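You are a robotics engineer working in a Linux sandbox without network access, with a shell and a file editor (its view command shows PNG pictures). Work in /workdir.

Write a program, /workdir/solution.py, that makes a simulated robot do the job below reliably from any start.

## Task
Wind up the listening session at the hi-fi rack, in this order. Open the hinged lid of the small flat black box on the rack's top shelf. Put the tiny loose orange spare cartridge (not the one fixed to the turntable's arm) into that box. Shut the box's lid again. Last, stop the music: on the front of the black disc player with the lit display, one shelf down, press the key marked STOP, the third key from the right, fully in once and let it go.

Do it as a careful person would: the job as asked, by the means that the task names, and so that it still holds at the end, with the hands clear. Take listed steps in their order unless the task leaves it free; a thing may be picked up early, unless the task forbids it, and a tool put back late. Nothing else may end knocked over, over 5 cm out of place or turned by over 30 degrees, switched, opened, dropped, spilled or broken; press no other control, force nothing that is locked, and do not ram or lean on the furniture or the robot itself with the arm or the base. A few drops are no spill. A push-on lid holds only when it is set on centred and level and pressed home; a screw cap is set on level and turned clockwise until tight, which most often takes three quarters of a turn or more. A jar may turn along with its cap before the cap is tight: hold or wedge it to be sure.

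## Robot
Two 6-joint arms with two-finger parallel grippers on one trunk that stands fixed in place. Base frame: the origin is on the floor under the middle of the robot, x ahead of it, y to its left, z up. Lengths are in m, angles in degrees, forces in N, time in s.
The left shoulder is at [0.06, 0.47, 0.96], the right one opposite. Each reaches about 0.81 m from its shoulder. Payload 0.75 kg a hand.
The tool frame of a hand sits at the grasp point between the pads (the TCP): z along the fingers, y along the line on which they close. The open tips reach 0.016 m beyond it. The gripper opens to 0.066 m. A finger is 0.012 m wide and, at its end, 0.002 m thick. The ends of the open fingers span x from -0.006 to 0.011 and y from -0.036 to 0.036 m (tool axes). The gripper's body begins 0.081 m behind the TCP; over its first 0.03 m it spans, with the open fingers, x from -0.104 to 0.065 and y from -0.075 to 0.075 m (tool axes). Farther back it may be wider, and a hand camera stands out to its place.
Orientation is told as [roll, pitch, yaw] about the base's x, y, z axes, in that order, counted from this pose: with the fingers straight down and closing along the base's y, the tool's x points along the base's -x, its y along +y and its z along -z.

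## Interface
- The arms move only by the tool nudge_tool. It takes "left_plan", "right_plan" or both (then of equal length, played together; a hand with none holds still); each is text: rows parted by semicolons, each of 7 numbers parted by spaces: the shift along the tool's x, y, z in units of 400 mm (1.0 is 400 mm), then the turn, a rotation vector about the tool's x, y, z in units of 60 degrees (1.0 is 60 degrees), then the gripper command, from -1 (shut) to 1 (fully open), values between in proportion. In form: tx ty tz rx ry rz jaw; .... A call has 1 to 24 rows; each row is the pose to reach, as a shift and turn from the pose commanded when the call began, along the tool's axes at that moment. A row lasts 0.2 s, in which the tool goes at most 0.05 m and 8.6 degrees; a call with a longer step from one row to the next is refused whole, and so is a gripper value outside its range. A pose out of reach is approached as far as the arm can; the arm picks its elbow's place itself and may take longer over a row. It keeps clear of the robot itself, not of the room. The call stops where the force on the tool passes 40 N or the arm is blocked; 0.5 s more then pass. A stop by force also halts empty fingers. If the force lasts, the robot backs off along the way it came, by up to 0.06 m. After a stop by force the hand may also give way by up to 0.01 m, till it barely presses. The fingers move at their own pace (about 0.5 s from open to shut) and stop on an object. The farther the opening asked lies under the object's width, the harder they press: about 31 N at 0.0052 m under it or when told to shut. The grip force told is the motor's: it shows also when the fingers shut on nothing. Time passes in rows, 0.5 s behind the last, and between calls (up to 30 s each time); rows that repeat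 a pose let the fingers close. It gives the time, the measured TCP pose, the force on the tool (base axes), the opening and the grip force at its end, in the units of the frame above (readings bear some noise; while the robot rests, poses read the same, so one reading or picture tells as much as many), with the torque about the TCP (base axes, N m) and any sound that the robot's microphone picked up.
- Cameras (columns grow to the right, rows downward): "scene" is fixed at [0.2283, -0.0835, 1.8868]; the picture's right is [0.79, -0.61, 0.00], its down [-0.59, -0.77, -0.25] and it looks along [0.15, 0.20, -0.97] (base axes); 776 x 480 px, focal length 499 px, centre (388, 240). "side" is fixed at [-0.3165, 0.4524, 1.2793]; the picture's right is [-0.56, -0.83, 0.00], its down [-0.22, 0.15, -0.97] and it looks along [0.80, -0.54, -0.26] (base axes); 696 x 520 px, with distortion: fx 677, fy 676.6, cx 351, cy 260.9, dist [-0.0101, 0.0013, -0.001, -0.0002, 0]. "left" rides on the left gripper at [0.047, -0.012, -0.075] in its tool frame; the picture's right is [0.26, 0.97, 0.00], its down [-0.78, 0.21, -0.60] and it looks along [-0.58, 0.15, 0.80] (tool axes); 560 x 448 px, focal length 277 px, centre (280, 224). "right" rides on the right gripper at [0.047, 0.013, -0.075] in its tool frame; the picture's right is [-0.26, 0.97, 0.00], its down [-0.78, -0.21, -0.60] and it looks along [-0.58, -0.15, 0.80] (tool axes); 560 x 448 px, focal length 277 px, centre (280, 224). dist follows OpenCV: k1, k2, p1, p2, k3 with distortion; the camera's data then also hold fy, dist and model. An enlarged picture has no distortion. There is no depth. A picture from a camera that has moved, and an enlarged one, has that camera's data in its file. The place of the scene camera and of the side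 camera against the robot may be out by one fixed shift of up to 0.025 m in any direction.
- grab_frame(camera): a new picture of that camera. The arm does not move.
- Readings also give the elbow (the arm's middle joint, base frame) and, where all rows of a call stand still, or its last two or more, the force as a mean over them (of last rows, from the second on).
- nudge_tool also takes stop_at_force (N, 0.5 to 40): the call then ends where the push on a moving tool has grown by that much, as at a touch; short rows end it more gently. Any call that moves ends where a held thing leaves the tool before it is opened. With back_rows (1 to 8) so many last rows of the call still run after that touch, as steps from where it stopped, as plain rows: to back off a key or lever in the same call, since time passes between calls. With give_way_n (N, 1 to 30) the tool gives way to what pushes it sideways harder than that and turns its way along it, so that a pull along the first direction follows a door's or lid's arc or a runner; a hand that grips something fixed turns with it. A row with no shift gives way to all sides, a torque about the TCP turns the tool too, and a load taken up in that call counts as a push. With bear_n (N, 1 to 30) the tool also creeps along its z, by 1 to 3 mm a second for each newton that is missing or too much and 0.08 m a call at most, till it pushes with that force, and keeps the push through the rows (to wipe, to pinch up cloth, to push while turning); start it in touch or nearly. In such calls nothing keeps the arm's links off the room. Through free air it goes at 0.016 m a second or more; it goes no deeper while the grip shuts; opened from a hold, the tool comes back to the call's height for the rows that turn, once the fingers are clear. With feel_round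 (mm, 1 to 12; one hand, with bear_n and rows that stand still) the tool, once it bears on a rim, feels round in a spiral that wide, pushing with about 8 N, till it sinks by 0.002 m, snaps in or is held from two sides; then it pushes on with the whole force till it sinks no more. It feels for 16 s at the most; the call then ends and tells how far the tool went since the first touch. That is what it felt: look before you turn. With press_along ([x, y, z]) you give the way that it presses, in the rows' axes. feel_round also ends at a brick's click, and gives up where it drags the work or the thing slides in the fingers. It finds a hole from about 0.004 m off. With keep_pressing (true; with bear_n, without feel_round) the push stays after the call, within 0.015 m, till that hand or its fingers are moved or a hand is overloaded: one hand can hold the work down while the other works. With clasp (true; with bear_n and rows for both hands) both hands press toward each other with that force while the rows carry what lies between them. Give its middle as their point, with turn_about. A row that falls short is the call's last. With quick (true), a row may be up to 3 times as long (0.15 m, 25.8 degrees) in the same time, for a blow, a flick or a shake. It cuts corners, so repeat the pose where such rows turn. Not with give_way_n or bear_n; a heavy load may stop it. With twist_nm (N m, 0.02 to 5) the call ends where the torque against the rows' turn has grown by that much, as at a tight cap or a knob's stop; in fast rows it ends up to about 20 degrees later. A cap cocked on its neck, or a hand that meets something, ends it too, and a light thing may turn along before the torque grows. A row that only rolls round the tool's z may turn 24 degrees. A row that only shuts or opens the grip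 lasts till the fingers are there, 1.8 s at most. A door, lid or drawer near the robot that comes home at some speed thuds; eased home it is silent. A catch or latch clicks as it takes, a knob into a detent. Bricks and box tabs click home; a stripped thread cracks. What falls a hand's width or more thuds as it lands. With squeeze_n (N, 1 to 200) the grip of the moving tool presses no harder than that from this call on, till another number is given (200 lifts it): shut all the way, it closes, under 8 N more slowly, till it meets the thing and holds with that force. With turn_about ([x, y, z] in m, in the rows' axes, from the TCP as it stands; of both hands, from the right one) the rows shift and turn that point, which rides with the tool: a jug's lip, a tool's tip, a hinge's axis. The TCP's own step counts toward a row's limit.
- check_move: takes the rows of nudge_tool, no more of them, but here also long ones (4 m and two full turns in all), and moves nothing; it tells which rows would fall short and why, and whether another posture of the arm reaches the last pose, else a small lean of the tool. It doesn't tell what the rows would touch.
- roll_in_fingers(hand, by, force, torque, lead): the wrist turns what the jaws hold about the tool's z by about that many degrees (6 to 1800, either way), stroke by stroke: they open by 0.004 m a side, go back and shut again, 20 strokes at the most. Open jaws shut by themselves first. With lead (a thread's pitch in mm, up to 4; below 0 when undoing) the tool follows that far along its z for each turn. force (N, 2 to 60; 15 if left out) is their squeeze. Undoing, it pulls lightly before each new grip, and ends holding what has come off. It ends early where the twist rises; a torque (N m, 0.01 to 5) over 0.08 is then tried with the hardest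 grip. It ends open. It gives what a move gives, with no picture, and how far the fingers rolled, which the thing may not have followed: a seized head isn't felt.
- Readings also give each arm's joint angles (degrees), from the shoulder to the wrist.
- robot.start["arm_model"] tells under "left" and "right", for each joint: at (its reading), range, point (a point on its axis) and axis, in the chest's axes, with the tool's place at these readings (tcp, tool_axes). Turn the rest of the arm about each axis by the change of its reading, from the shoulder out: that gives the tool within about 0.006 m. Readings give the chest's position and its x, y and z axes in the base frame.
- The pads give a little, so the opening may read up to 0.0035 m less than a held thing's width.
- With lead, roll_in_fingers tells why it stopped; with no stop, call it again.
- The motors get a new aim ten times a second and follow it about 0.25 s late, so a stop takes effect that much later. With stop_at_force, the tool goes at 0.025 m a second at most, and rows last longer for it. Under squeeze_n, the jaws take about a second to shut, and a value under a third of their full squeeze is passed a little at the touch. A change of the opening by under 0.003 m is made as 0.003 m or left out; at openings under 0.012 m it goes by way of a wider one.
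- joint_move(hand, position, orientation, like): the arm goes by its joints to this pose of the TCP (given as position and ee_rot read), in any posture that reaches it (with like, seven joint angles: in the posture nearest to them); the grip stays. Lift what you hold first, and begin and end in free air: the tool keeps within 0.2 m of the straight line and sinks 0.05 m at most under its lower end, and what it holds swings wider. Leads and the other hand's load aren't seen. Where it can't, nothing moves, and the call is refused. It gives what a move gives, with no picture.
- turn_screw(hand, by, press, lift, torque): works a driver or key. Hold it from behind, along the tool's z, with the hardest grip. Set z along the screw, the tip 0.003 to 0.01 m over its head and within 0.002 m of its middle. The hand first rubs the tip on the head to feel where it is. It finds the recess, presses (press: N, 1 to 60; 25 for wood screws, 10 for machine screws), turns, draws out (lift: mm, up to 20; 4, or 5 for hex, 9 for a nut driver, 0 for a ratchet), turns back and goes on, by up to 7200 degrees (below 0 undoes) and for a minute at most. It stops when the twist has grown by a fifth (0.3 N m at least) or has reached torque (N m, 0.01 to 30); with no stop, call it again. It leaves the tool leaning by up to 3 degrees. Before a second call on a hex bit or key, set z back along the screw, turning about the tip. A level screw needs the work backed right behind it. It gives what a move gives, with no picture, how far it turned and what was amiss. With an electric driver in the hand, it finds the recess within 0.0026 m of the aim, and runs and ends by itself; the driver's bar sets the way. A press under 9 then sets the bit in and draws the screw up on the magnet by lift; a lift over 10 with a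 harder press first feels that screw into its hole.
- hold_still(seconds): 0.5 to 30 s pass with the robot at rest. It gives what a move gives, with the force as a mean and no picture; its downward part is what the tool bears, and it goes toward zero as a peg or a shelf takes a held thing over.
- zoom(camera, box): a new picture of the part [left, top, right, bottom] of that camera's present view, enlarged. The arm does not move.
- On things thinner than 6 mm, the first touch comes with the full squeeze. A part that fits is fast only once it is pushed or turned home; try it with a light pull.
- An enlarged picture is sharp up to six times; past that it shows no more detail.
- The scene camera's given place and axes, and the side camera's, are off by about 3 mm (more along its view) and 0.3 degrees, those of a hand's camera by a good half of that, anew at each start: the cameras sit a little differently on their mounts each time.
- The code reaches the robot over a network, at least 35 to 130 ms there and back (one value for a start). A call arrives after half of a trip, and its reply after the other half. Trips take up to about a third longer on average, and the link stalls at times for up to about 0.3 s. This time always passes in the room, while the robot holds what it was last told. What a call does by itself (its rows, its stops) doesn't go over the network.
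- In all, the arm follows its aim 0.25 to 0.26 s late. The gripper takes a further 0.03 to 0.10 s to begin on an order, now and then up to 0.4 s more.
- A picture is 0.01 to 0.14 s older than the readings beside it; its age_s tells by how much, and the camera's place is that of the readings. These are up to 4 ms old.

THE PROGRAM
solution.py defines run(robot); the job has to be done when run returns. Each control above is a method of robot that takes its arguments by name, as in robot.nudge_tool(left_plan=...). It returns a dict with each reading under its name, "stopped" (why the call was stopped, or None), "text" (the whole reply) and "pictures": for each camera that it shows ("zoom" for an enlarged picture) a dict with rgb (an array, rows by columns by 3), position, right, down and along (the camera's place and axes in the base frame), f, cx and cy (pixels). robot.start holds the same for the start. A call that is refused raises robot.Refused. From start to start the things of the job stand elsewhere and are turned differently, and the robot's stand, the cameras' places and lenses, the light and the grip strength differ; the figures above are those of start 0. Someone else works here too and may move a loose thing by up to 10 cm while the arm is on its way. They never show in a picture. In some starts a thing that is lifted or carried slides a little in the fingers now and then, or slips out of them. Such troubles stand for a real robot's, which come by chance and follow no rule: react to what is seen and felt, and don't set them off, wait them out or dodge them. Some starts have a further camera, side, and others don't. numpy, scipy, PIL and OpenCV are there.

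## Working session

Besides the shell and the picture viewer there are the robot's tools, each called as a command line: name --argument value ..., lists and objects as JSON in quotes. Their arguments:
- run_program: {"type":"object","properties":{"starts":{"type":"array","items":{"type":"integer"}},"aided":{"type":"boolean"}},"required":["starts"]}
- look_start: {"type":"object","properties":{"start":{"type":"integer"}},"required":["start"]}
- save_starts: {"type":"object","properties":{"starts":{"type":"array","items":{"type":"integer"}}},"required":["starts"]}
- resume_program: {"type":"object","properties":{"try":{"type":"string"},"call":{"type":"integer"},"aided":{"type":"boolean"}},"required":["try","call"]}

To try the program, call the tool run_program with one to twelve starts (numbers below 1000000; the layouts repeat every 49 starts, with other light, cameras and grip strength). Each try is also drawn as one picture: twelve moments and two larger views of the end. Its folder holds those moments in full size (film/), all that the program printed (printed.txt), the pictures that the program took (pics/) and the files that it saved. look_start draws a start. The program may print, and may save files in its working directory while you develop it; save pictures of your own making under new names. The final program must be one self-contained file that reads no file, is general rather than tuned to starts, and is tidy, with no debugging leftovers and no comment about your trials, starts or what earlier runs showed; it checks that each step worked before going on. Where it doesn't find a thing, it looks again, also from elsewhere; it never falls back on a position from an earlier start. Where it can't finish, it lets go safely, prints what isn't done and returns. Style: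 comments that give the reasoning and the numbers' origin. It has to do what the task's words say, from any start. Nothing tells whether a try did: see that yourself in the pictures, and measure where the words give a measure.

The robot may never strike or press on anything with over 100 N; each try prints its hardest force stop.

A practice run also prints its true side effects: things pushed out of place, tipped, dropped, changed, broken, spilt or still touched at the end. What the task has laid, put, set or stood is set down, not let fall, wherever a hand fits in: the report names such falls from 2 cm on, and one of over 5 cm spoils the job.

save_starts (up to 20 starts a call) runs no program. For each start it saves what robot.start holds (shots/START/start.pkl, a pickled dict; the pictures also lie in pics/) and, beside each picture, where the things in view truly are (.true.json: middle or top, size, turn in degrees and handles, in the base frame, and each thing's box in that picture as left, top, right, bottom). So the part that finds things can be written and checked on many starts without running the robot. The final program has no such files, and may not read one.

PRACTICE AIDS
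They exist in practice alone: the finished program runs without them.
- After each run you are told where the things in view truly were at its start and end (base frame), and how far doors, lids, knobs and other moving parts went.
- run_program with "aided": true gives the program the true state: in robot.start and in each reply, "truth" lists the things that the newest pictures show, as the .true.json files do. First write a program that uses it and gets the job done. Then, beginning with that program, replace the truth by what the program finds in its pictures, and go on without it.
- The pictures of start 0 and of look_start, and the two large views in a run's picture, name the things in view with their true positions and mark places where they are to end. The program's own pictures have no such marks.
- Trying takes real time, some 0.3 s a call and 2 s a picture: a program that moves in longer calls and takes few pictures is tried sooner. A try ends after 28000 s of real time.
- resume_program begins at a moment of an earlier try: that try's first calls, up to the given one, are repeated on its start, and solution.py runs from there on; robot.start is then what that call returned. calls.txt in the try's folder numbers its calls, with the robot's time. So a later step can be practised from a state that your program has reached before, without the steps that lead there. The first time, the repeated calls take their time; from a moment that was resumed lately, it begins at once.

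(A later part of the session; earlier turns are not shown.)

```bash
cd /workdir; cat src/h_job.py
```

```text
# ---------------------------------------------------------------- the job

TIPS = np.array([0.002, 0, TIP_Z])        # between the fingertips, in the tool's frame
TIPS_LOW = np.array([0.008, 0, TIP_Z])    # their edge that comes down first on a slant

# Places of the fingertips with heading, dip and roll. They show the rack from all the ways that
# the hands will work from, and keep 5 cm from it, as its place is known only to 3 cm at first.
SURVEY = {
    "left": [(-0.08, 0.05, 0.28, 0, 75, 0), (-0.10, -0.10, 0.20, -30, 70, 0), (-0.10, 0.02, 0.13, -20, 42, 0),
             (-0.06, 0.12, 0.20, -20, 70, 0), (-0.05, 0.12, 0.15, -45, 50, 0), (0.04, 0.14, 0.13, -95, 50, 0),
             (0.05, 0.18, 0.09, -90, 10, -90)],
    "right": [(-0.08, -0.45, 0.28, 0, 75, 0), (-0.09, -0.30, 0.23, 30, 65, 0), (-0.10, -0.38, 0.14, -15, 55, 0),
              (-0.09, -0.25, 0.08, 25, 38, 0), (-0.09, -0.36, 0.09, 0, 40, -50), (-0.09, -0.36, 0.07, 0, 40, 0)]}

# These keep over the turntable, wherever it stands.
HIGH_LOOKS = [(-0.08, 0.05, 0.28, 0, 75, 0), (-0.10, -0.10, 0.26, -30, 70, 0), (-0.06, 0.14, 0.24, -20, 70, 0),
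              (-0.14, 0.02, 0.24, -20, 55, 0), (-0.02, 0.16, 0.25, -60, 65, 0)]

# The low looks see under the plinth, the high ones behind the box and over the shelf's ends.
CARTRIDGE_LOOKS = {
    "left": [(-0.09, -0.20, 0.12, -30, 50), (-0.10, -0.04, 0.10, -10, 45), (-0.10, -0.10, 0.20, -30, 70),
             (-0.08, 0.05, 0.22, -10, 72)],
    "right": [(-0.10, -0.40, 0.10, 0, 45), (-0.09, -0.25, 0.10, 25, 45), (-0.09, -0.30, 0.23, 30, 65),
              (-0.08, -0.45, 0.22, 0, 72)]}

LANE_X, LANE_Y = (0.0, 0.05), 0.074            # here the box's corners pass the plinth, and it can't tip off the shelf
CRACK_Z, CRACK_GAP = 0.017, 0.017    # of the fingertips on the front wall; the upper one then lifts the lip by 9 mm
GRIP_Z = 0.0075    # of the fingertips on the cartridge: their lowest corner then just clears the shelf
STRIP_X = -0.021    # the strip of shelf before the plinth, 12 mm from its edge where it is narrowest
STAND_OFF = 0.018    # from the keys, while the hand gets there
CARRY = 0.010      # it is carried this low, so that it comes to no harm if it slips


def tips_at(place, heading, dip, roll=0, point=TIPS):
    return with_point_at(place, aim(heading, dip, roll), point)


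def on_lid(place, z, heading, roll=0):
    return tips_at([place[0], place[1], z], heading, 65, roll, TIPS_LOW)


def edgewise(x, y, z, dip, gap=0.0):
    """The hand on edge and pointing at the plinth's side, with its lower fingertip at this place."""
    return tips_at([x, y, z], -90, dip, -90, TIPS + gap / 2 * Y)


def at_wall(x, y):
    """The box with its hinge toward the plinth."""
    return Pose(yawed(-90), [x, y, 0])


def box_solids(box, lid):
    """The box as cuboids to keep clear of: one if it is shut, else its walls and its lid."""
    x, y = BOX_LONG / 2, BOX_WIDE / 2
    if lid == 0:
        return [(box, (-x, -y, 0), (x, y, LID_Z))]
    return [(box, (-x, -y, 0), (x, WALL - y, RIM_Z)), (box, (-x, y - WALL, 0), (x, y, RIM_Z)),
            (box, (-x, -y, 0), (WALL - x, y, RIM_Z)), (box, (x - WALL, -y, 0), (x, y, RIM_Z)),
            (box @ lid_frame(lid), (-LID_LONG, -y, 0), (0, y, LID_Z - RIM_Z))]


class Job:
    def __init__(self, robot):
        self.robot = robot
        self.left, self.right = Arm(robot, "left"), Arm(robot, "right")
        self.left.other, self.right.other = self.right, self.left
        self.box = self.box_home = self.cartridge = None
        self.lid = 0
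        self.heard_when_open = 0    # the count of sounds by then; a later click is the lid's catch
        self.key_pressed = False

    def attempt(self, step):
        """Each step begins by looking, so after trouble it can be begun anew, with the arms free to stretch."""
        try:
            step()
        except (Failed, self.robot.Refused):
            self.withdraw()
            self.left.bend = self.right.bend = np.radians(12)
            step()

    def withdraw(self):
        """Let go, which is safe as the cartridge is carried low, and take the hands away if there is a free way."""
        for arm in (self.left, self.right):
            with suppress(Failed, self.robot.Refused):
                arm.ease()
                if arm.jaw == 0 and arm.gap > 0.010:
                    self.let_go(arm)
                arm.park()

    def give_up(self):
        """Leave the box shut and where it stood, if that can be done."""
        self.withdraw()
        if self.box_home and (self.lid or self.box.apart(self.box_home)[1] > 25):
            with suppress(Failed, self.robot.Refused):
                self.shut_lid()
            self.withdraw()

    # ------------------------------------------------------------ looking round

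    def look_round(self):
        self.left.origin = self.right.origin = self.seek_rack()
        if self.survey(self.left, SURVEY["left"], 0.04) < 0.5:    # well-seen edges give 1.1 or more
            raise Failed("the turntable's edges aren't seen")
        self.right.origin = self.left.origin
        self.survey(self.right, SURVEY["right"], 0.02)

    def seek_rack(self):
        """The rack's rough place: from the scene camera, else by its edges, from high over it."""
        origin = find_rack(View(self.robot.grab_frame(camera="scene")["pictures"]["scene"]))
        if origin is not None:
            return origin
        self.left.origin = self.right.origin = np.array([*np.mean(RACK_RANGE, 1), SHELF_Z])
        for _ in range(4):
            before = self.left.origin
            self.survey(self.left, HIGH_LOOKS, 0.16)
            if np.linalg.norm(self.left.origin - before) < 0.012:    # twice the same, from different places
                return self.left.origin
        raise Failed("the rack isn't seen")

    def survey(self, arm, places, reach):
        if len(list(self.tour(arm, places))) < 2:
            raise Failed(f"the {arm.side} camera doesn't get to the rack")
        votes = calibrate(arm, reach)
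        arm.park()
        return votes

    def tour(self, arm, places, room=FREE_AIR):
        """Pictures from those of these places that the arm gets to."""
        for x, y, z, *angles in places:
            q = arm.posture(tips_at([x, y, z], *angles))
            if q is not None and arm.clearance(q) > room:
                arm.go(q, jaw=OPEN)
                yield arm.look()

    # ------------------------------------------------------------ moving the box

    @property
    def lane(self):
        """The ends of the box's lane in x. They come nearer where the far one would be out of reach (base x 0.59)."""
        return np.array(LANE_X) - np.clip(self.left.origin[0] + LANE_X[1] - 0.59, 0, 0.025)

    def note_box(self, box, lid=0):
        self.box, self.lid = box, lid
        self.left.obstacles = self.right.obstacles = box_solids(box, lid)

    def seek_box(self):
        """Find the shut box anywhere beside the turntable."""
        for view in self.tour(self.left, [(-0.04, 0.10, 0.18, -25, 68), (0.04, 0.13, 0.18, -40, 68),
                                          (-0.12, 0.06, 0.18, -20, 68), (0.04, 0.16, 0.15, -80, 68)], 0.015):
            found = find_box(view, Pose(np.eye(3), [(self.left.pose @ TIPS)[0] + 0.08, 0.05, 0]), 0.17)
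            if found:
                return self.note_box(*found)
        raise Failed("the box isn't seen")

    def hover_over_box(self, heading):
        """Bring the fingertips just over the lid, and make sure that the box is still there."""
        arm = self.left
        for _ in range(5):
            arm.go(on_lid(self.box.p - 0.015 * yawed(heading)[:, 0], LID_Z + 0.025, heading), jaw=0.058)
            expected, found = self.box, find_box(arm.look(), self.box, 0.07)
            if found is None:
                self.seek_box()
                continue
            self.note_box(*found)
            if self.box.apart(expected)[0] < 0.02:
                return
        raise Failed("the box isn't seen under the hand")

    def bring_box(self, goal, near, straight):
        """Drag the shut box with two fingertips on its lid till it is this near (m, degrees) to a pose.

        The tips are too close together to twist it on the spot against the shelf's friction,
        but while it slides it turns with them, by some 80 %. So it is turned on a zigzag.
        """
        for _ in range(12):
            heading = -66 - np.clip(wrap(goal.yaw - self.box.yaw), -50, 50) / 2
            self.hover_over_box(heading)
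            box, rest = self.box, wrap(goal.yaw - self.box.yaw)
            self.box_home = self.box_home or box
            if abs(rest) < straight and box.apart(goal)[0] < near:
                return True
            angle, way = np.clip(1.25 * rest, -52, 52) if abs(rest) >= straight / 2 else 0, []
            if abs(angle) > 12:
                first, passes = int(box.p[0] < self.lane.mean()), int(np.ceil(abs(angle) / 17.5))
                way = [(np.array([box.p[0], LANE_Y, 0]), 0)]
                way += [(np.array([self.lane[(first + i) % 2], LANE_Y, 0]), angle * (i + 1) / passes) for i in range(passes)]
            if abs(rest) < 36:    # the box trails the tips by some 4 mm
                step = goal.p - (way[-1][0] if way else box.p)
                way.append((goal.p + 0.004 * step / max(np.linalg.norm(step), 0.004), angle))
            self.stroke(heading, way)
        return False

    def stroke(self, heading, way):
        """Press on the middle of the lid, and go through these places and turns."""
        arm, box = self.left, self.box
        self.feel_lid(heading)
        sunk = LID_Z - 0.009    # the arm gives 1 to 2 N a millimetre
        place, turned = way[-1]
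        roll = -2.5 * np.sign(turned)    # the soft wrist would otherwise roll off the finger that has to push
        arm.slide([on_lid(box.p, sunk, heading)] + [on_lid(p, sunk, heading + a, roll) for p, a in way],
                  step=0.008, angle=4)
        arm.ease()
        arm.slide([arm.pose.shifted(0.025 * Z)])
        self.note_box(Pose(yawed(box.yaw + 0.8 * turned), place))

    def feel_lid(self, heading):
        """Come down till the fingertips no longer follow. That gives the rack's height better than the pictures do."""
        arm, height = self.left, np.inf
        arm.slide([on_lid(self.box.p, LID_Z + 0.008, heading)], step=0.008)
        for z in LID_Z - np.arange(0.004, 0.02, 0.004):
            arm.slide([on_lid(self.box.p, z, heading)], step=0.008)
            before, height = height, (arm.pose @ TIPS_LOW)[2]
            if before - height < 0.002:
                arm.origin = arm.origin + np.clip(before - LID_Z, -0.005, 0.005) * Z
                return

    # ------------------------------------------------------------ the lid

    def open_lid(self):
        """The box is too wide to grip and too light to stay put under a pull on its lid. So it is turned
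        with its hinge to the plinth, which holds it while two fingertips spread the lid from the body."""
        if self.box is None:
            self.seek_box()
        # A stiff catch needs more push (N, as read) for the friction to hold. The pitch works from -2 to -6 degrees.
        for push, dip in ((26, -4), (29, -4), (32, -3), (32, -5.5), (32, -2), (33, -4), (33, -7)):
            self.bring_lid_down()
            if not self.bring_box(at_wall(self.lane[1], 0.066), 0.012, 8):
                raise Failed("the box doesn't follow the fingers")
            wall = self.crack_lid(push, dip)
            if abs(wall - BOX_LONG) < 0.012 and any(self.get_under_lid(wall) for _ in range(2)):
                self.left.origin = self.left.origin + (wall - BOX_LONG) * Y    # touch is surer than the pictures
                self.raise_lid()
            if self.look_into_box():
                self.heard_when_open = len(self.left.sounds)
                return
        raise Failed("the lid doesn't open")

    def crack_lid(self, push, dip):
        """Push the box to the plinth with the lower fingertip, which sticks to the wall by friction, and
        lift the lid's lip out of its catch with the upper one. Gives the y at which the wall was felt."""
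        arm, x, front = self.left, self.box.p[0], (self.box @ (-BOX_LONG / 2 * X))[1]
        arm.go(edgewise(x, front + 0.034, CRACK_Z, dip), jaw=0)    # pointing up keeps the upper tip off the wall
        arm.slide([edgewise(x, front + 0.012, CRACK_Z, dip)], step=0.008)
        arm.true_up()
        drift = 0
        for y in BOX_LONG - np.arange(0.010, 0.045, 0.004):    # the outstretched arm gives only 0.6 N a millimetre
            if arm.slide([edgewise(x - drift, y, CRACK_Z, dip)], step=0.005):
                y += 0.005    # the force passed the robot's limit
                break
            tip = arm.pose @ TIPS
            if arm.force[1] > push or np.linalg.norm(arm.force) > 36 or tip[1] < BOX_LONG - 0.012:
                break
            drift += 0.6 * (tip[0] - x)    # the wrist swerves, which would use up the friction
        wall = (arm.pose @ TIPS)[1]
        for gap in (0.023, 0.028, 0.033):    # the further the jaws are sent, the harder they spread
            arm.slide([edgewise(x - drift, y, CRACK_Z, dip, CRACK_GAP)], step=0.004, jaw=gap)
            if arm.gap > 0.0205:    # 7 mm to the lip, 4 mm till the catch lets go, and the rest for slip
                break
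        arm.slide([edgewise(x, BOX_LONG + 0.018, CRACK_Z, dip, CRACK_GAP)], step=0.008)
        return wall

    def get_under_lid(self, wall):
        """Touch the wall again, lift the freed lid by its lip, and dip the hand about the lower tip.

        The upper tip can only go in if the lid has come up; else it pushes the lower one 8 mm off the wall, not 3.
        """
        arm, x = self.left, self.box.p[0]
        arm.slide([edgewise(x, wall + 0.015, CRACK_Z, -2)], step=0.004, jaw=0)
        arm.slide([edgewise(x, wall - 0.010, CRACK_Z, -2)], step=0.005)
        arm.slide([edgewise(x, wall - 0.010, CRACK_Z + 0.001, 0, CRACK_GAP)], step=0.004, jaw=CRACK_GAP)
        arm.slide([edgewise(x, wall - 0.005, CRACK_Z + 0.002, 25, CRACK_GAP)], step=0.004, angle=4)
        if (arm.pose @ (TIPS + CRACK_GAP / 2 * Y))[1] < wall + 0.0055:
            return True
        arm.slide([edgewise(x, wall + 0.03, CRACK_Z, 15, CRACK_GAP)], step=0.006, jaw=0.012)
        return False

    def raise_lid(self):
        """With the upper fingertip under it, swing the lid up and lay it flat against the plinth.

        The last push is under the plinth's top edge, so that a gap for a finger stays between lid and cover.
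        """
        arm, x, gap = self.left, self.box.p[0], 0.045
        arm.slide([edgewise(x, BOX_LONG, 0.017, 35, 0.030)], step=0.004, angle=4, jaw=0.030)
        arm.slide([edgewise(x, BOX_LONG + 0.002, 0.017, 35, gap)], step=0.004, jaw=gap)
        arm.slide([edgewise(x, BOX_LONG + 0.007, z, 35, gap) for z in (0.019, RIM_Z + 0.011)], step=0.006)    # over the wall
        arm.slide([edgewise(x, y, z, 33, -gap) for y, z in ((0.080, 0.081), (0.055, 0.090))], step=0.007)
< truncated lines 289-452 >
...       ((*inside, WALL + 0.009), None)]
            poses = find_way(arm, q, (heading, dip), stations, set())
            if poses:
                return heading, dip, poses
        return None

    def plan_relay(self, arm, cartridge):
        """A grip, and poses that set the cartridge down where the other hand gets it; or None."""
        y = cartridge.p[1]
        for heading, dip, q in grips(arm, cartridge):
            plans = []
            for to in np.arange(-0.04, y + 0.02, -0.025):
                ends = [(h, dip) for h in (0, 15, -15, 30)
                        if next(grips(arm.other, Pose(yawed(h), [STRIP_X, to, 0])), None)]
                stations = [(lifted(cartridge), None), ((STRIP_X, to, GRIP_Z + CARRY), ends),
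                            ((STRIP_X, to, GRIP_Z - 0.001), None)]
                poses = find_way(arm, q, (heading, dip), stations, set())
                if poses:
                    plans.append((heading, dip, poses))
            if plans:
                return plans[len(plans) // 2]    # well within the reach of both
        return None

    def pick(self, arm, heading, dip):
        """Look again from close by, as it may have been moved, and take it; tells whether it is held."""
        expected = self.cartridge
        arm.go(way_to_grip(expected, heading, dip)[0], jaw=OPEN)
        self.cartridge = find_cartridge(arm.look())
        if self.cartridge is None or np.linalg.norm((self.cartridge.p - expected.p)[:2]) > 0.012:
            return False
        way = way_to_grip(self.cartridge, heading, dip)
        if not arm.reaches(way[1:]):
            return False
        arm.slide(way[1:2], step=0.008, jaw=0.05)
        arm.true_up()
        arm.slide(way[2:], step=0.006)
        arm.set_jaw(0)
        if arm.gap > 0.010:    # it is 16 mm wide, and the pads give 3.5 mm
            return True
        arm.set_jaw(0.05)
        arm.slide(way[-2::-1], step=0.008)
        self.cartridge = find_cartridge(arm.look())
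        return False

    def carry(self, arm, poses):
        """Carry and set down. The robot ends a move by itself if the thing slips out."""
        stopped = arm.slide(poses[:-1], step=0.012)
        if not stopped and arm.gap > 0.010:
            arm.true_up()
            arm.slide(poses[-1:], step=0.006)
        self.let_go(arm)

    def let_go(self, arm):
        arm.set_jaw(max(arm.gap + 0.014, 0.03))
        arm.ease()
        arm.slide([over(arm.pose)], step=0.008)

    # ------------------------------------------------------------ the key

    def press_stop(self):
        if self.key_pressed:
            return
        arm, heard = self.right, len(self.right.sounds)
        self.left.park()
        way = self.plan_to_key()
        arm.go(way[0], jaw=0)
        arm.true_up()
        try:
            self.thread(way)
            # Without a click the key wasn't pressed, so another try is no second press.
            if not any(self.press_key(self.seek_key(way[-1]) + miss * Z, way[-1]) for miss in (0, 0.004, -0.004)):
                raise Failed("the STOP key doesn't click")
        finally:
            self.key_pressed = arm.clicked(heard)
            self.back_out(way)

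    def thread(self, way):
        """Follow the way in. In a narrow slot, shift it away from whichever side stops the hand."""
        arm, stops, first = self.right, 0, 0
        shift = -0.002    # the robot keeps clear of its own table, but not of the shelf
        while first < len(way) - 1:
            stopped = arm.slide([pose.shifted(shift * X) for pose in way[first:-1][:3]], step=0.008, angle=4)
            if not stopped:
                first += 3
                continue
            stops += 1
            if stops > 5:
                raise Failed("the hand doesn't get under the shelf")
            shift += 0.0025 if stopped == FELL_SHORT else -0.0025    # of its own table; else it met the shelf
            first = max(nearest(way, arm.pose) - 1, 0)
        arm.slide(way[-1:], step=0.008)

    def back_out(self, way):
        """Where the slot is tight the hand may jam on its way up, so it then rests under the shelf, touching nothing."""
        arm = self.right
        back = way[nearest(way, arm.pose)::-1]
        path = arm.track(back, arm.goal + arm.offset, 0.008, 4, spare=0.2)
        if path is None:
            return
        room = arm.clearance(path, 0)
        roomy = np.argmax(room > 0.009)
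        tight = np.flatnonzero(room[roomy:] < 0.008)
        if len(tight):
            arm.follow(path[:roomy + tight[0]])
        elif not arm.follow(path):
            arm.park()

    def press_key(self, key, stand_off):
        """Push the key home in one move, as it might click twice if the hand wavered; tells whether it clicked."""
        arm, heard = self.right, len(self.right.sounds)

        def at(depth, R=stand_off.R):    # the arm droops as it pushes, so the aim rises
            return before_key(key + 0.35 * depth * Z, -depth, R)

        # On its edge the key clicks without going fully in. So the tip makes short runs at it,
        # in which the joints lag as they will in the push, till it ends in line with the middle.
        for _ in range(8):
            arm.slide([at(-0.019), at(-0.008)], step=0.004)
            if np.linalg.norm((arm.pose.p - at(-0.008).p)[1:]) < 0.0012:
                break
            arm.true_up()
        for depth in (0.011, 0.018, 0.026):    # the arm gives 1 to 2 N a millimetre, the key takes some 3 N
            if arm.slide([at(depth)], step=0.004) or arm.clicked(heard) or arm.force[0] < -30:
                break
        # A steep fingertip can catch in the key's face, and a hard pull would shake the player.
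        # Swinging the hand about the tip lays the finger's root on the panel, which eases the tip out.
        home, side = (arm.pose @ TIPS)[0], np.sign(stand_off.R[0, 1])
        for R in (stand_off.R, aim(35 * side, 55, 90 * side), aim(45 * side, 55, 90 * side)):
            if arm.reaches([at(-0.005, R)]):
                arm.slide([at(-0.005, R)], step=0.004, angle=4)
            if (arm.pose @ TIPS)[0] < home - 0.0045:
                break
        arm.slide([arm.pose_at(arm.goal + arm.offset).shifted(-0.005 * X), stand_off], step=0.008, angle=4)
        return arm.clicked(heard)

    def plan_to_key(self):
        """The roomiest way found from free air to just before the key. The hand points square at it if it can."""
        arm, slants, plans = self.right, [], []
        for angles in product((0, 20), range(25, 62, 3), (-90, 90)):
            q = arm.posture(before_key(STOP_KEY, 0.01, aim(*angles)))
            if q is not None and arm.track([before_key(STOP_KEY, -0.03, aim(*angles))], q) is not None:
                slants.append((min(arm.clearance(q, fingers=False), 0.022) - 1e-4 * (5 * angles[0] + angles[1]), angles))
        for (_, angles), y in product(sorted(slants, reverse=True)[:4], (STOP_KEY[1], -0.30, SHELF_MIDDLE)):
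            way = way_under_shelf(arm, y, *angles)
            q = arm.posture(way[0])
            path = None if q is None else arm.track(way, q)
            if path is not None:
                plans.append((np.sort(arm.clearance(path, 0))[:8].mean(), way))
                if plans[-1][0] > 0.014:
                    break
        room, way = max(plans, key=lambda plan: plan[0], default=(-1, None))
        if room < -0.003:
            raise Failed("the STOP key is out of reach")
        return way

    def seek_key(self, stand_off):
        for aside, down in ((0.022, 0.010), (0.032, 0.006), (0.014, 0.014)):    # so that it shows past the fingers
            self.right.slide([stand_off.shifted(-aside * stand_off.R[:, 0] - down * Z)], step=0.008)
            key = find_stop_key(self.right.look())
            if key is not None:
                return key
        raise Failed("the STOP key isn't seen")


def nearest(poses, pose):
    return int(np.argmin([other.apart(pose)[0] for other in poses]))


def before_key(key, distance, R):
    """The hand on edge with axes R, and the upper corner of its shut fingertips this far before a key."""
    return with_point_at(key - distance * X, R, TIPS + 0.002 * np.sign(R[0, 1]) * Y)


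def way_under_shelf(arm, y, heading, dip, roll):
    """Poses that take the hand from free air through the slot between the robot's table and the top shelf to the key.

    The slot can be narrower than the rails are long, so they go through one end at a time. This is the
    roomiest way on a grid of the hand's x, z and dip, in the plane at this y.
    """
    goal = before_key(STOP_KEY, STAND_OFF, aim(heading, dip, roll))
    pitch, rails, dips = 0.002, np.array([0, 0, -0.095]), np.arange(dip - 9, 116, 3)
    xs, zs = np.arange(-0.40, 0.12, pitch), np.arange(-0.34, 0.34, pitch)
    plane = np.stack(np.meshgrid(xs, [y], zs, indexing="ij"), -1)[:, 0]
    distance, room = np.float32(room_distance(plane + arm.origin, arm.origin)), []
    for angle in dips:
        outline = np.zeros((141, 141), np.uint8)
        for part in HAND_PARTS + [SHUT_FINGERS]:
            side_view = ((part - rails) @ aim(heading, angle, roll).T)[:, [2, 0]]
            cv2.polylines(outline, [cv2.convexHull(np.int32(np.round(side_view / pitch + 70)))], True, 1)
        room.append(cv2.erode(distance, outline)[70:-70, 70:-70])
    cost = (np.clip(room, -0.005, 0.03) + 0.006) ** -2
    nodes = np.arange(cost.size).reshape(cost.shape)
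    a, b = (np.concatenate([np.delete(nodes, end, axis).ravel() for axis in range(3)]) for end in (0, -1))
    graph = coo_matrix((cost.flat[a] + cost.flat[b], (a, b)), shape=(cost.size, cost.size))
    goal_at_y = goal.shifted((y - STOP_KEY[1]) * Y)
    x, y, z = goal_at_y @ rails
    end = nodes[3, np.abs(xs[70:] - x).argmin(), np.abs(zs[70:] - z).argmin()]
    total, before = dijkstra(graph, directed=False, indices=end, return_predecessors=True)
    path = [min(nodes[:, :, -1].ravel(), key=total.__getitem__)]
    while path[-1] != end:
        path.append(before[path[-1]])
    i, j, k = np.unravel_index(np.pad(path, 3, "edge"), cost.shape)
    steps = [np.convolve(values, np.ones(7) / 7, "valid")[::4] for values in (dips[i], xs[70 + j], zs[70 + k])]
    way = [with_point_at([x, y, z], aim(heading, angle, roll), rails) for angle, x, z in zip(*steps)]
    return way + [goal_at_y, goal]


def over(grip):
    """Where the hand comes from and goes to: back along the fingers and a little up."""
    return grip.shifted(0.018 * Z - 0.025 * grip.R[:, 2])


def way_to_grip(cartridge, heading, dip):
    """Poses from a close look at the cartridge down to a grip on it. Under the plinth, the way is level."""
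    x, y, _ = cartridge.p
    level = max(x + 0.012, 0) if y < 0 else 0
    front = [x - level, y - level * np.tan(np.radians(heading)), GRIP_Z]
    before = tips_at(front, heading, dip)
    look = over(tips_at(front, heading, max(dip, 36)))    # any flatter, the camera is too low to tell the distance
    return [look, before.toward(over(before), 0.5), before, tips_at([x, y, GRIP_Z], heading, dip)]


def lifted(cartridge):
    """Where the fingertips go first with it: a little up, and out from under the plinth if it lies there."""
    x, y, _ = cartridge.p
    return min(x, -0.018) if y < 0.02 else x, y, GRIP_Z + CARRY


def passable(arm, q, poses, gap, room=0.004):
    """Postures from q through these poses, if nothing but the shelf under the fingers comes near; else None."""
    path = arm.track(poses, q)
    if path is None or arm.clearance(path, gap, ["shelf"]).min() < room:
        return None
    return path if arm.clearance(path, fingers=False).min() > 0.007 else None


def grips(arm, cartridge, dips=(20, 27, 36, 45, 52), room=0.004):
    """Ways to take the cartridge, best first: heading, dip and the posture on it.

    Steeper than some 50 degrees the back of the hand meets the cover. The closing fingers
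    turn the cartridge straight, so they need not be quite square to it.
    """
    square = (cartridge.yaw + 45) % 90 - 45
    options = [(abs(miss) + 0.7 * abs(dip - 45) + 0.1 * abs(side + miss), side + miss, dip)
               for side in (square - 90, square, square + 90) for miss in range(-24, 25, 8)
               for dip in dips if abs(side + miss) < 55]
    for _, heading, dip in sorted(options):
        way = way_to_grip(cartridge, heading, dip)[::-1]
        q = arm.posture(way[0])
        if q is not None and passable(arm, q, way, 0.05, room) is not None:
            yield heading, dip, q


def plan_pull(arm, cartridge):
    """A flat grip, and poses that draw the cartridge out from under the plinth; or None.

    The tapering fingers get some 20 mm under it. Aimed further, they just come to rest against its edge.
    """
    out = [[STRIP_X, cartridge.p[1], z] for z in (GRIP_Z + 0.001, GRIP_Z - 0.001)]
    for room in (0.004, 0.001, -0.002, -0.005, -0.008):
        for heading, dip, q in grips(arm, cartridge, (12, 20, 27, 36), room):
            poses = [tips_at(place, heading, dip) for place in out]
            if passable(arm, q, poses, 0.03, room) is not None:
                return heading, dip, poses
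    return None


def find_way(arm, q, angles, stations, dead_ends):
    """Poses through stations (a place of the fingertips, and its choice of heading and dip), or None.

    The hand turns as little as it can. A station without a choice keeps the angles.
    """
    if not stations:
        return []
    place, choices = stations[0]
    for choice in sorted([angles] if choices is None else choices, key=lambda c: np.hypot(*np.subtract(c, angles))):
        pose = tips_at(place, *choice)
        if (len(stations), choice) in dead_ends or arm.posture(pose, q) is None:
            continue
        path = passable(arm, q, [pose], 0.03)
        if path is not None:
            rest = find_way(arm, path[-1], choice, stations[1:], dead_ends)
            if rest is not None:
                return [pose] + rest
            dead_ends.add((len(stations), choice))
    return None


def holds_cartridge(view, box):
    """Whether something orange lies between the box's walls, under its rim."""
    places = [box.inv() @ view.on_plane(blob.mean(0), WALL + CARTRIDGE[2] / 2) for blob in orange_blobs(view)]
    return any(abs(x) < BOX_LONG / 2 - WALL and abs(y) < BOX_WIDE / 2 - WALL for x, y, _ in places)


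def run(robot):
    job = Job(robot)
    steps = [("look round", job.look_round), ("open the lid", job.open_lid),
             ("put the cartridge into the box", job.stow_cartridge),
             ("shut the lid and put the box back", job.shut_lid), ("press STOP", job.press_stop)]
    for i, (_, step) in enumerate(steps):
        try:
            job.attempt(step)
        except (Failed, robot.Refused) as trouble:
            job.give_up()
            print(f"Stopped, as {trouble}. Not done: {'; '.join(name for name, _ in steps[i:])}.")
            return
    print("Done.")
```

```bash
cd /workdir; sed -n 286,456p src/h_job.py
```

```text
        arm.slide([edgewise(x, BOX_LONG + 0.002, 0.017, 35, gap)], step=0.004, jaw=gap)
        arm.slide([edgewise(x, BOX_LONG + 0.007, z, 35, gap) for z in (0.019, RIM_Z + 0.011)], step=0.006)    # over the wall
        arm.slide([edgewise(x, y, z, 33, -gap) for y, z in ((0.080, 0.081), (0.055, 0.090))], step=0.007)
        arm.slide([edgewise(x, y, z, 36, -0.02) for y, z in ((0.030, 0.085), (0.014, 0.072), (0.003, 0.070))],
                  step=0.006, jaw=0.02)
        arm.slide([edgewise(x, 0.03, 0.075, 36, -0.02), edgewise(x, 0.10, 0.11, 30, -0.02)])
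        self.note_box(at_wall(x, 0.068), 90)

    def look_into_box(self):
        """Look at the box from the side; gives that picture if its lid is up, else None."""
        x = self.box.p[0]
        for view in self.tour(self.left, [(x - 0.10, 0.08, 0.16, -20, 62), (x - 0.09, 0.08, 0.10, -20, 50),
                                          (x - 0.13, 0.09, 0.19, -15, 68)], 0.015):
            found = find_box(view, self.box, 0.11, lids=range(0, 33, 8))    # further up, the label faces away
            if found:
                return self.note_box(*found)
            box = find_open_box(view, self.box, 0.11)
            lid = lid_angle(view, box) if box else 0
            if lid:
                self.note_box(box, lid)
                return view if lid > 78 else None
        return self.seek_box()

    def shut_lid(self):
        """Shut it, and put the box back. A stiff catch is pressed home there, where the shelf backs the lip."""
        self.bring_lid_down()
        self.put_box_back()
        for _ in range(2):
            if not self.left.clicked(self.heard_when_open):
                self.press_lid(self.box @ ((0.012 - BOX_LONG / 2) * X))
                self.put_box_back()
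        if not self.left.clicked(self.heard_when_open):
            raise Failed("the lid's catch doesn't click")

    def bring_lid_down(self):
        for hook_y in (0, 0.005, -0.005, 0.003, -0.003, 0.008):    # an upright lid is at y 0 to 0.008
            if self.lid == 0:
                return
            if self.lid > 35:
                self.lower_lid(hook_y)
            self.press_lid([self.box.p[0], SHELF_LEFT - 0.010])    # any further out, the box would tip
            self.look_into_box()
        if self.lid:
            raise Failed("the lid doesn't come down")

    def lower_lid(self, hook_y):
        """Hook the fingers behind the lid's top, at this y if it is upright, and bring it down.

        Between an upright lid and the cover there is barely room for one fingertip, which may land on the
        lid's edge instead. That drags it too, but would jam further down. So the hook is then set anew.
        """
        if self.lid > 80:
            self.sweep_lid([(self.lid, 0.140), (self.lid, 0.114), (72, 0.113), (72, 0.140)], 0.032, hook_y)
            self.note_box(self.box, 73)
        hook = self.lid + 10
        arc = zip(np.linspace(hook, 30, 6), np.linspace(0.108, 0.098, 6))    # inward: that pins the light box
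        self.sweep_lid([(hook, 0.140), *arc], 0)
        self.left.ease()
        self.left.slide([self.left.pose.shifted(0.015 * Z - 0.05 * self.left.pose.R[:, 2])], step=0.01)
        self.note_box(self.box, 28)

    def sweep_lid(self, places, gap, least_y=0.0):
        """Take the upper fingertip through places 6 mm behind the lid, given by its angle and the radius."""
        arm = self.left

        def behind(angle, radius, lean):
            _, y, z = self.box @ lid_frame(angle) @ (-radius, 0, LID_Z - RIM_Z + 0.006)
            R = turn(-np.radians(lean) * Y) @ aim(-90, np.clip(angle - 20, 28, 58), -90)
            return with_point_at([self.box.p[0], max(y, least_y), z], R, TIPS - gap / 2 * Y)

        for lean in (0, 12, 24, 36):    # toward the robot, for more reach
            poses = [behind(*place, lean) for place in places]
            q = arm.posture(poses[0].shifted(0.012 * (Y + Z)))
            if q is not None and arm.track(poses, q) is not None:
                break
        arm.go(q, jaw=gap)
        arm.slide(poses[:1], step=0.008)
        arm.true_up()
        arm.slide(poses[1:], step=0.006)

    def press_lid(self, place):
        """Press down on the lid here, in steps, till its catch clicks."""
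        arm = self.left
        high = LID_Z + 0.025 + 0.09 * np.tan(np.radians(self.lid))
        heading = next((h for h in (-76, -60) if arm.posture(on_lid(place, high, h)) is not None), -45)
        arm.go(on_lid(place, high, heading), jaw=0.02)
        heard = len(arm.sounds)
        for z in LID_Z - np.arange(0.002, 0.045, 0.004):
            stopped = arm.slide([on_lid(place, z, heading)], step=0.006)
            missed = (arm.pose @ TIPS_LOW)[2] < RIM_Z - 0.002
            if stopped or missed or arm.clicked(heard) or np.linalg.norm(arm.force) > 33:
                break
        arm.ease()
        arm.slide([arm.pose.shifted(0.03 * Z)])
        self.note_box(self.box)

    def put_box_back(self):
        """Back to where it stood: it counts as in place within 5 cm and 30 degrees."""
        self.bring_box(self.box_home, 0.012, 10)
        distance, angle = self.box.apart(self.box_home)
        if distance > 0.04 or angle > 25:
            raise Failed("the box doesn't go back to its place")

    # ------------------------------------------------------------ the cartridge

    def seek_cartridge(self, arm):
        """Look along the shelf, beginning with this arm's camera."""
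        for arm in (arm, arm.other):
            arm.other.park()
            for view in self.tour(arm, CARTRIDGE_LOOKS[arm.side], 0.015):
                self.cartridge = find_cartridge(view)
                if self.cartridge:
                    return
        raise Failed("the cartridge isn't seen")

    def stow_cartridge(self):
        seen = (find_cartridge(view) for view in self.right.views + self.left.views)
        self.cartridge, arm = next(filter(None, seen), None), self.left
        for _ in range(12):
            if self.cartridge is None:
                self.seek_cartridge(arm)
            plan = self.plan_move(self.cartridge)
            if plan is None:    # seemingly out of reach: see whether it really lies there
                self.cartridge, arm = None, arm.other
                continue
            arm, heading, dip, poses = plan
            if not self.pick(arm, heading, dip):
                continue
            self.carry(arm, poses)
            self.cartridge = Pose(yawed(poses[-1].yaw), poses[-1] @ TIPS)    # the next pick checks on this
            if self.cartridge.p[1] > 0:
                view = self.look_into_box()
                if view and holds_cartridge(view, self.box):
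                    return
                self.cartridge = view and find_cartridge(view)
                if not view:
                    self.open_lid()
        raise Failed("the cartridge doesn't get into the box")

    def plan_move(self, cartridge):
        """The next move with the cartridge: the arm, the heading and dip of its grip, and the poses; or None."""
        x, y, _ = cartridge.p
        planners = [(self.left, self.plan_to_box), (self.right, self.plan_relay)] if x < 0 or y > 0 else []
        if x > -0.016 and y < 0:
            planners += [(arm, plan_pull) for arm in ((self.right, self.left) if y < -0.2 else (self.left, self.right))]
        for arm, planner in planners:
            arm.other.park()
            plan = planner(arm, cartridge)
            if plan:
                return arm, *plan
        return None

    def plan_to_box(self, arm, cartridge):
        """A grip, and the poses that carry the cartridge from there into the box; or None."""
        y = cartridge.p[1]
        low, high = GRIP_Z + CARRY, RIM_Z + 0.02
        inside = self.box.p[:2] + (0.006, 0.012)    # leaves the slanting fingers most room between the walls
        beside = [min(-0.03, self.box.p[0] - 0.08), inside[1] - 0.01]
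        for heading, dip, q in grips(arm, cartridge):
            # Only a steeper hand fits into the box. Tilted by under 35 degrees, the cartridge settles flat.
            steep = [(h, d) for d in (62, 55, 68) for h in (-30, -20, -45) if d - dip <= 35]
            free = [(h, d) for h in (15, 0, -15, -30, -45, -60) for d in (27, 36, 45, 55, 65, 72)]
            stations = [(lifted(cartridge), None)]
            if y < -0.05:
                stations += [((STRIP_X, y + 0.04, low), None), ((-0.023, -0.005, low), free)]
            stations += [((*beside, low + 0.003), free), ((*beside, high), free), ((*inside, high), steep),
                         ((*inside, WALL + 0.009), None)]
            poses = find_way(arm, q, (heading, dip), stations, set())
            if poses:
                return heading, dip, poses
        return None
```

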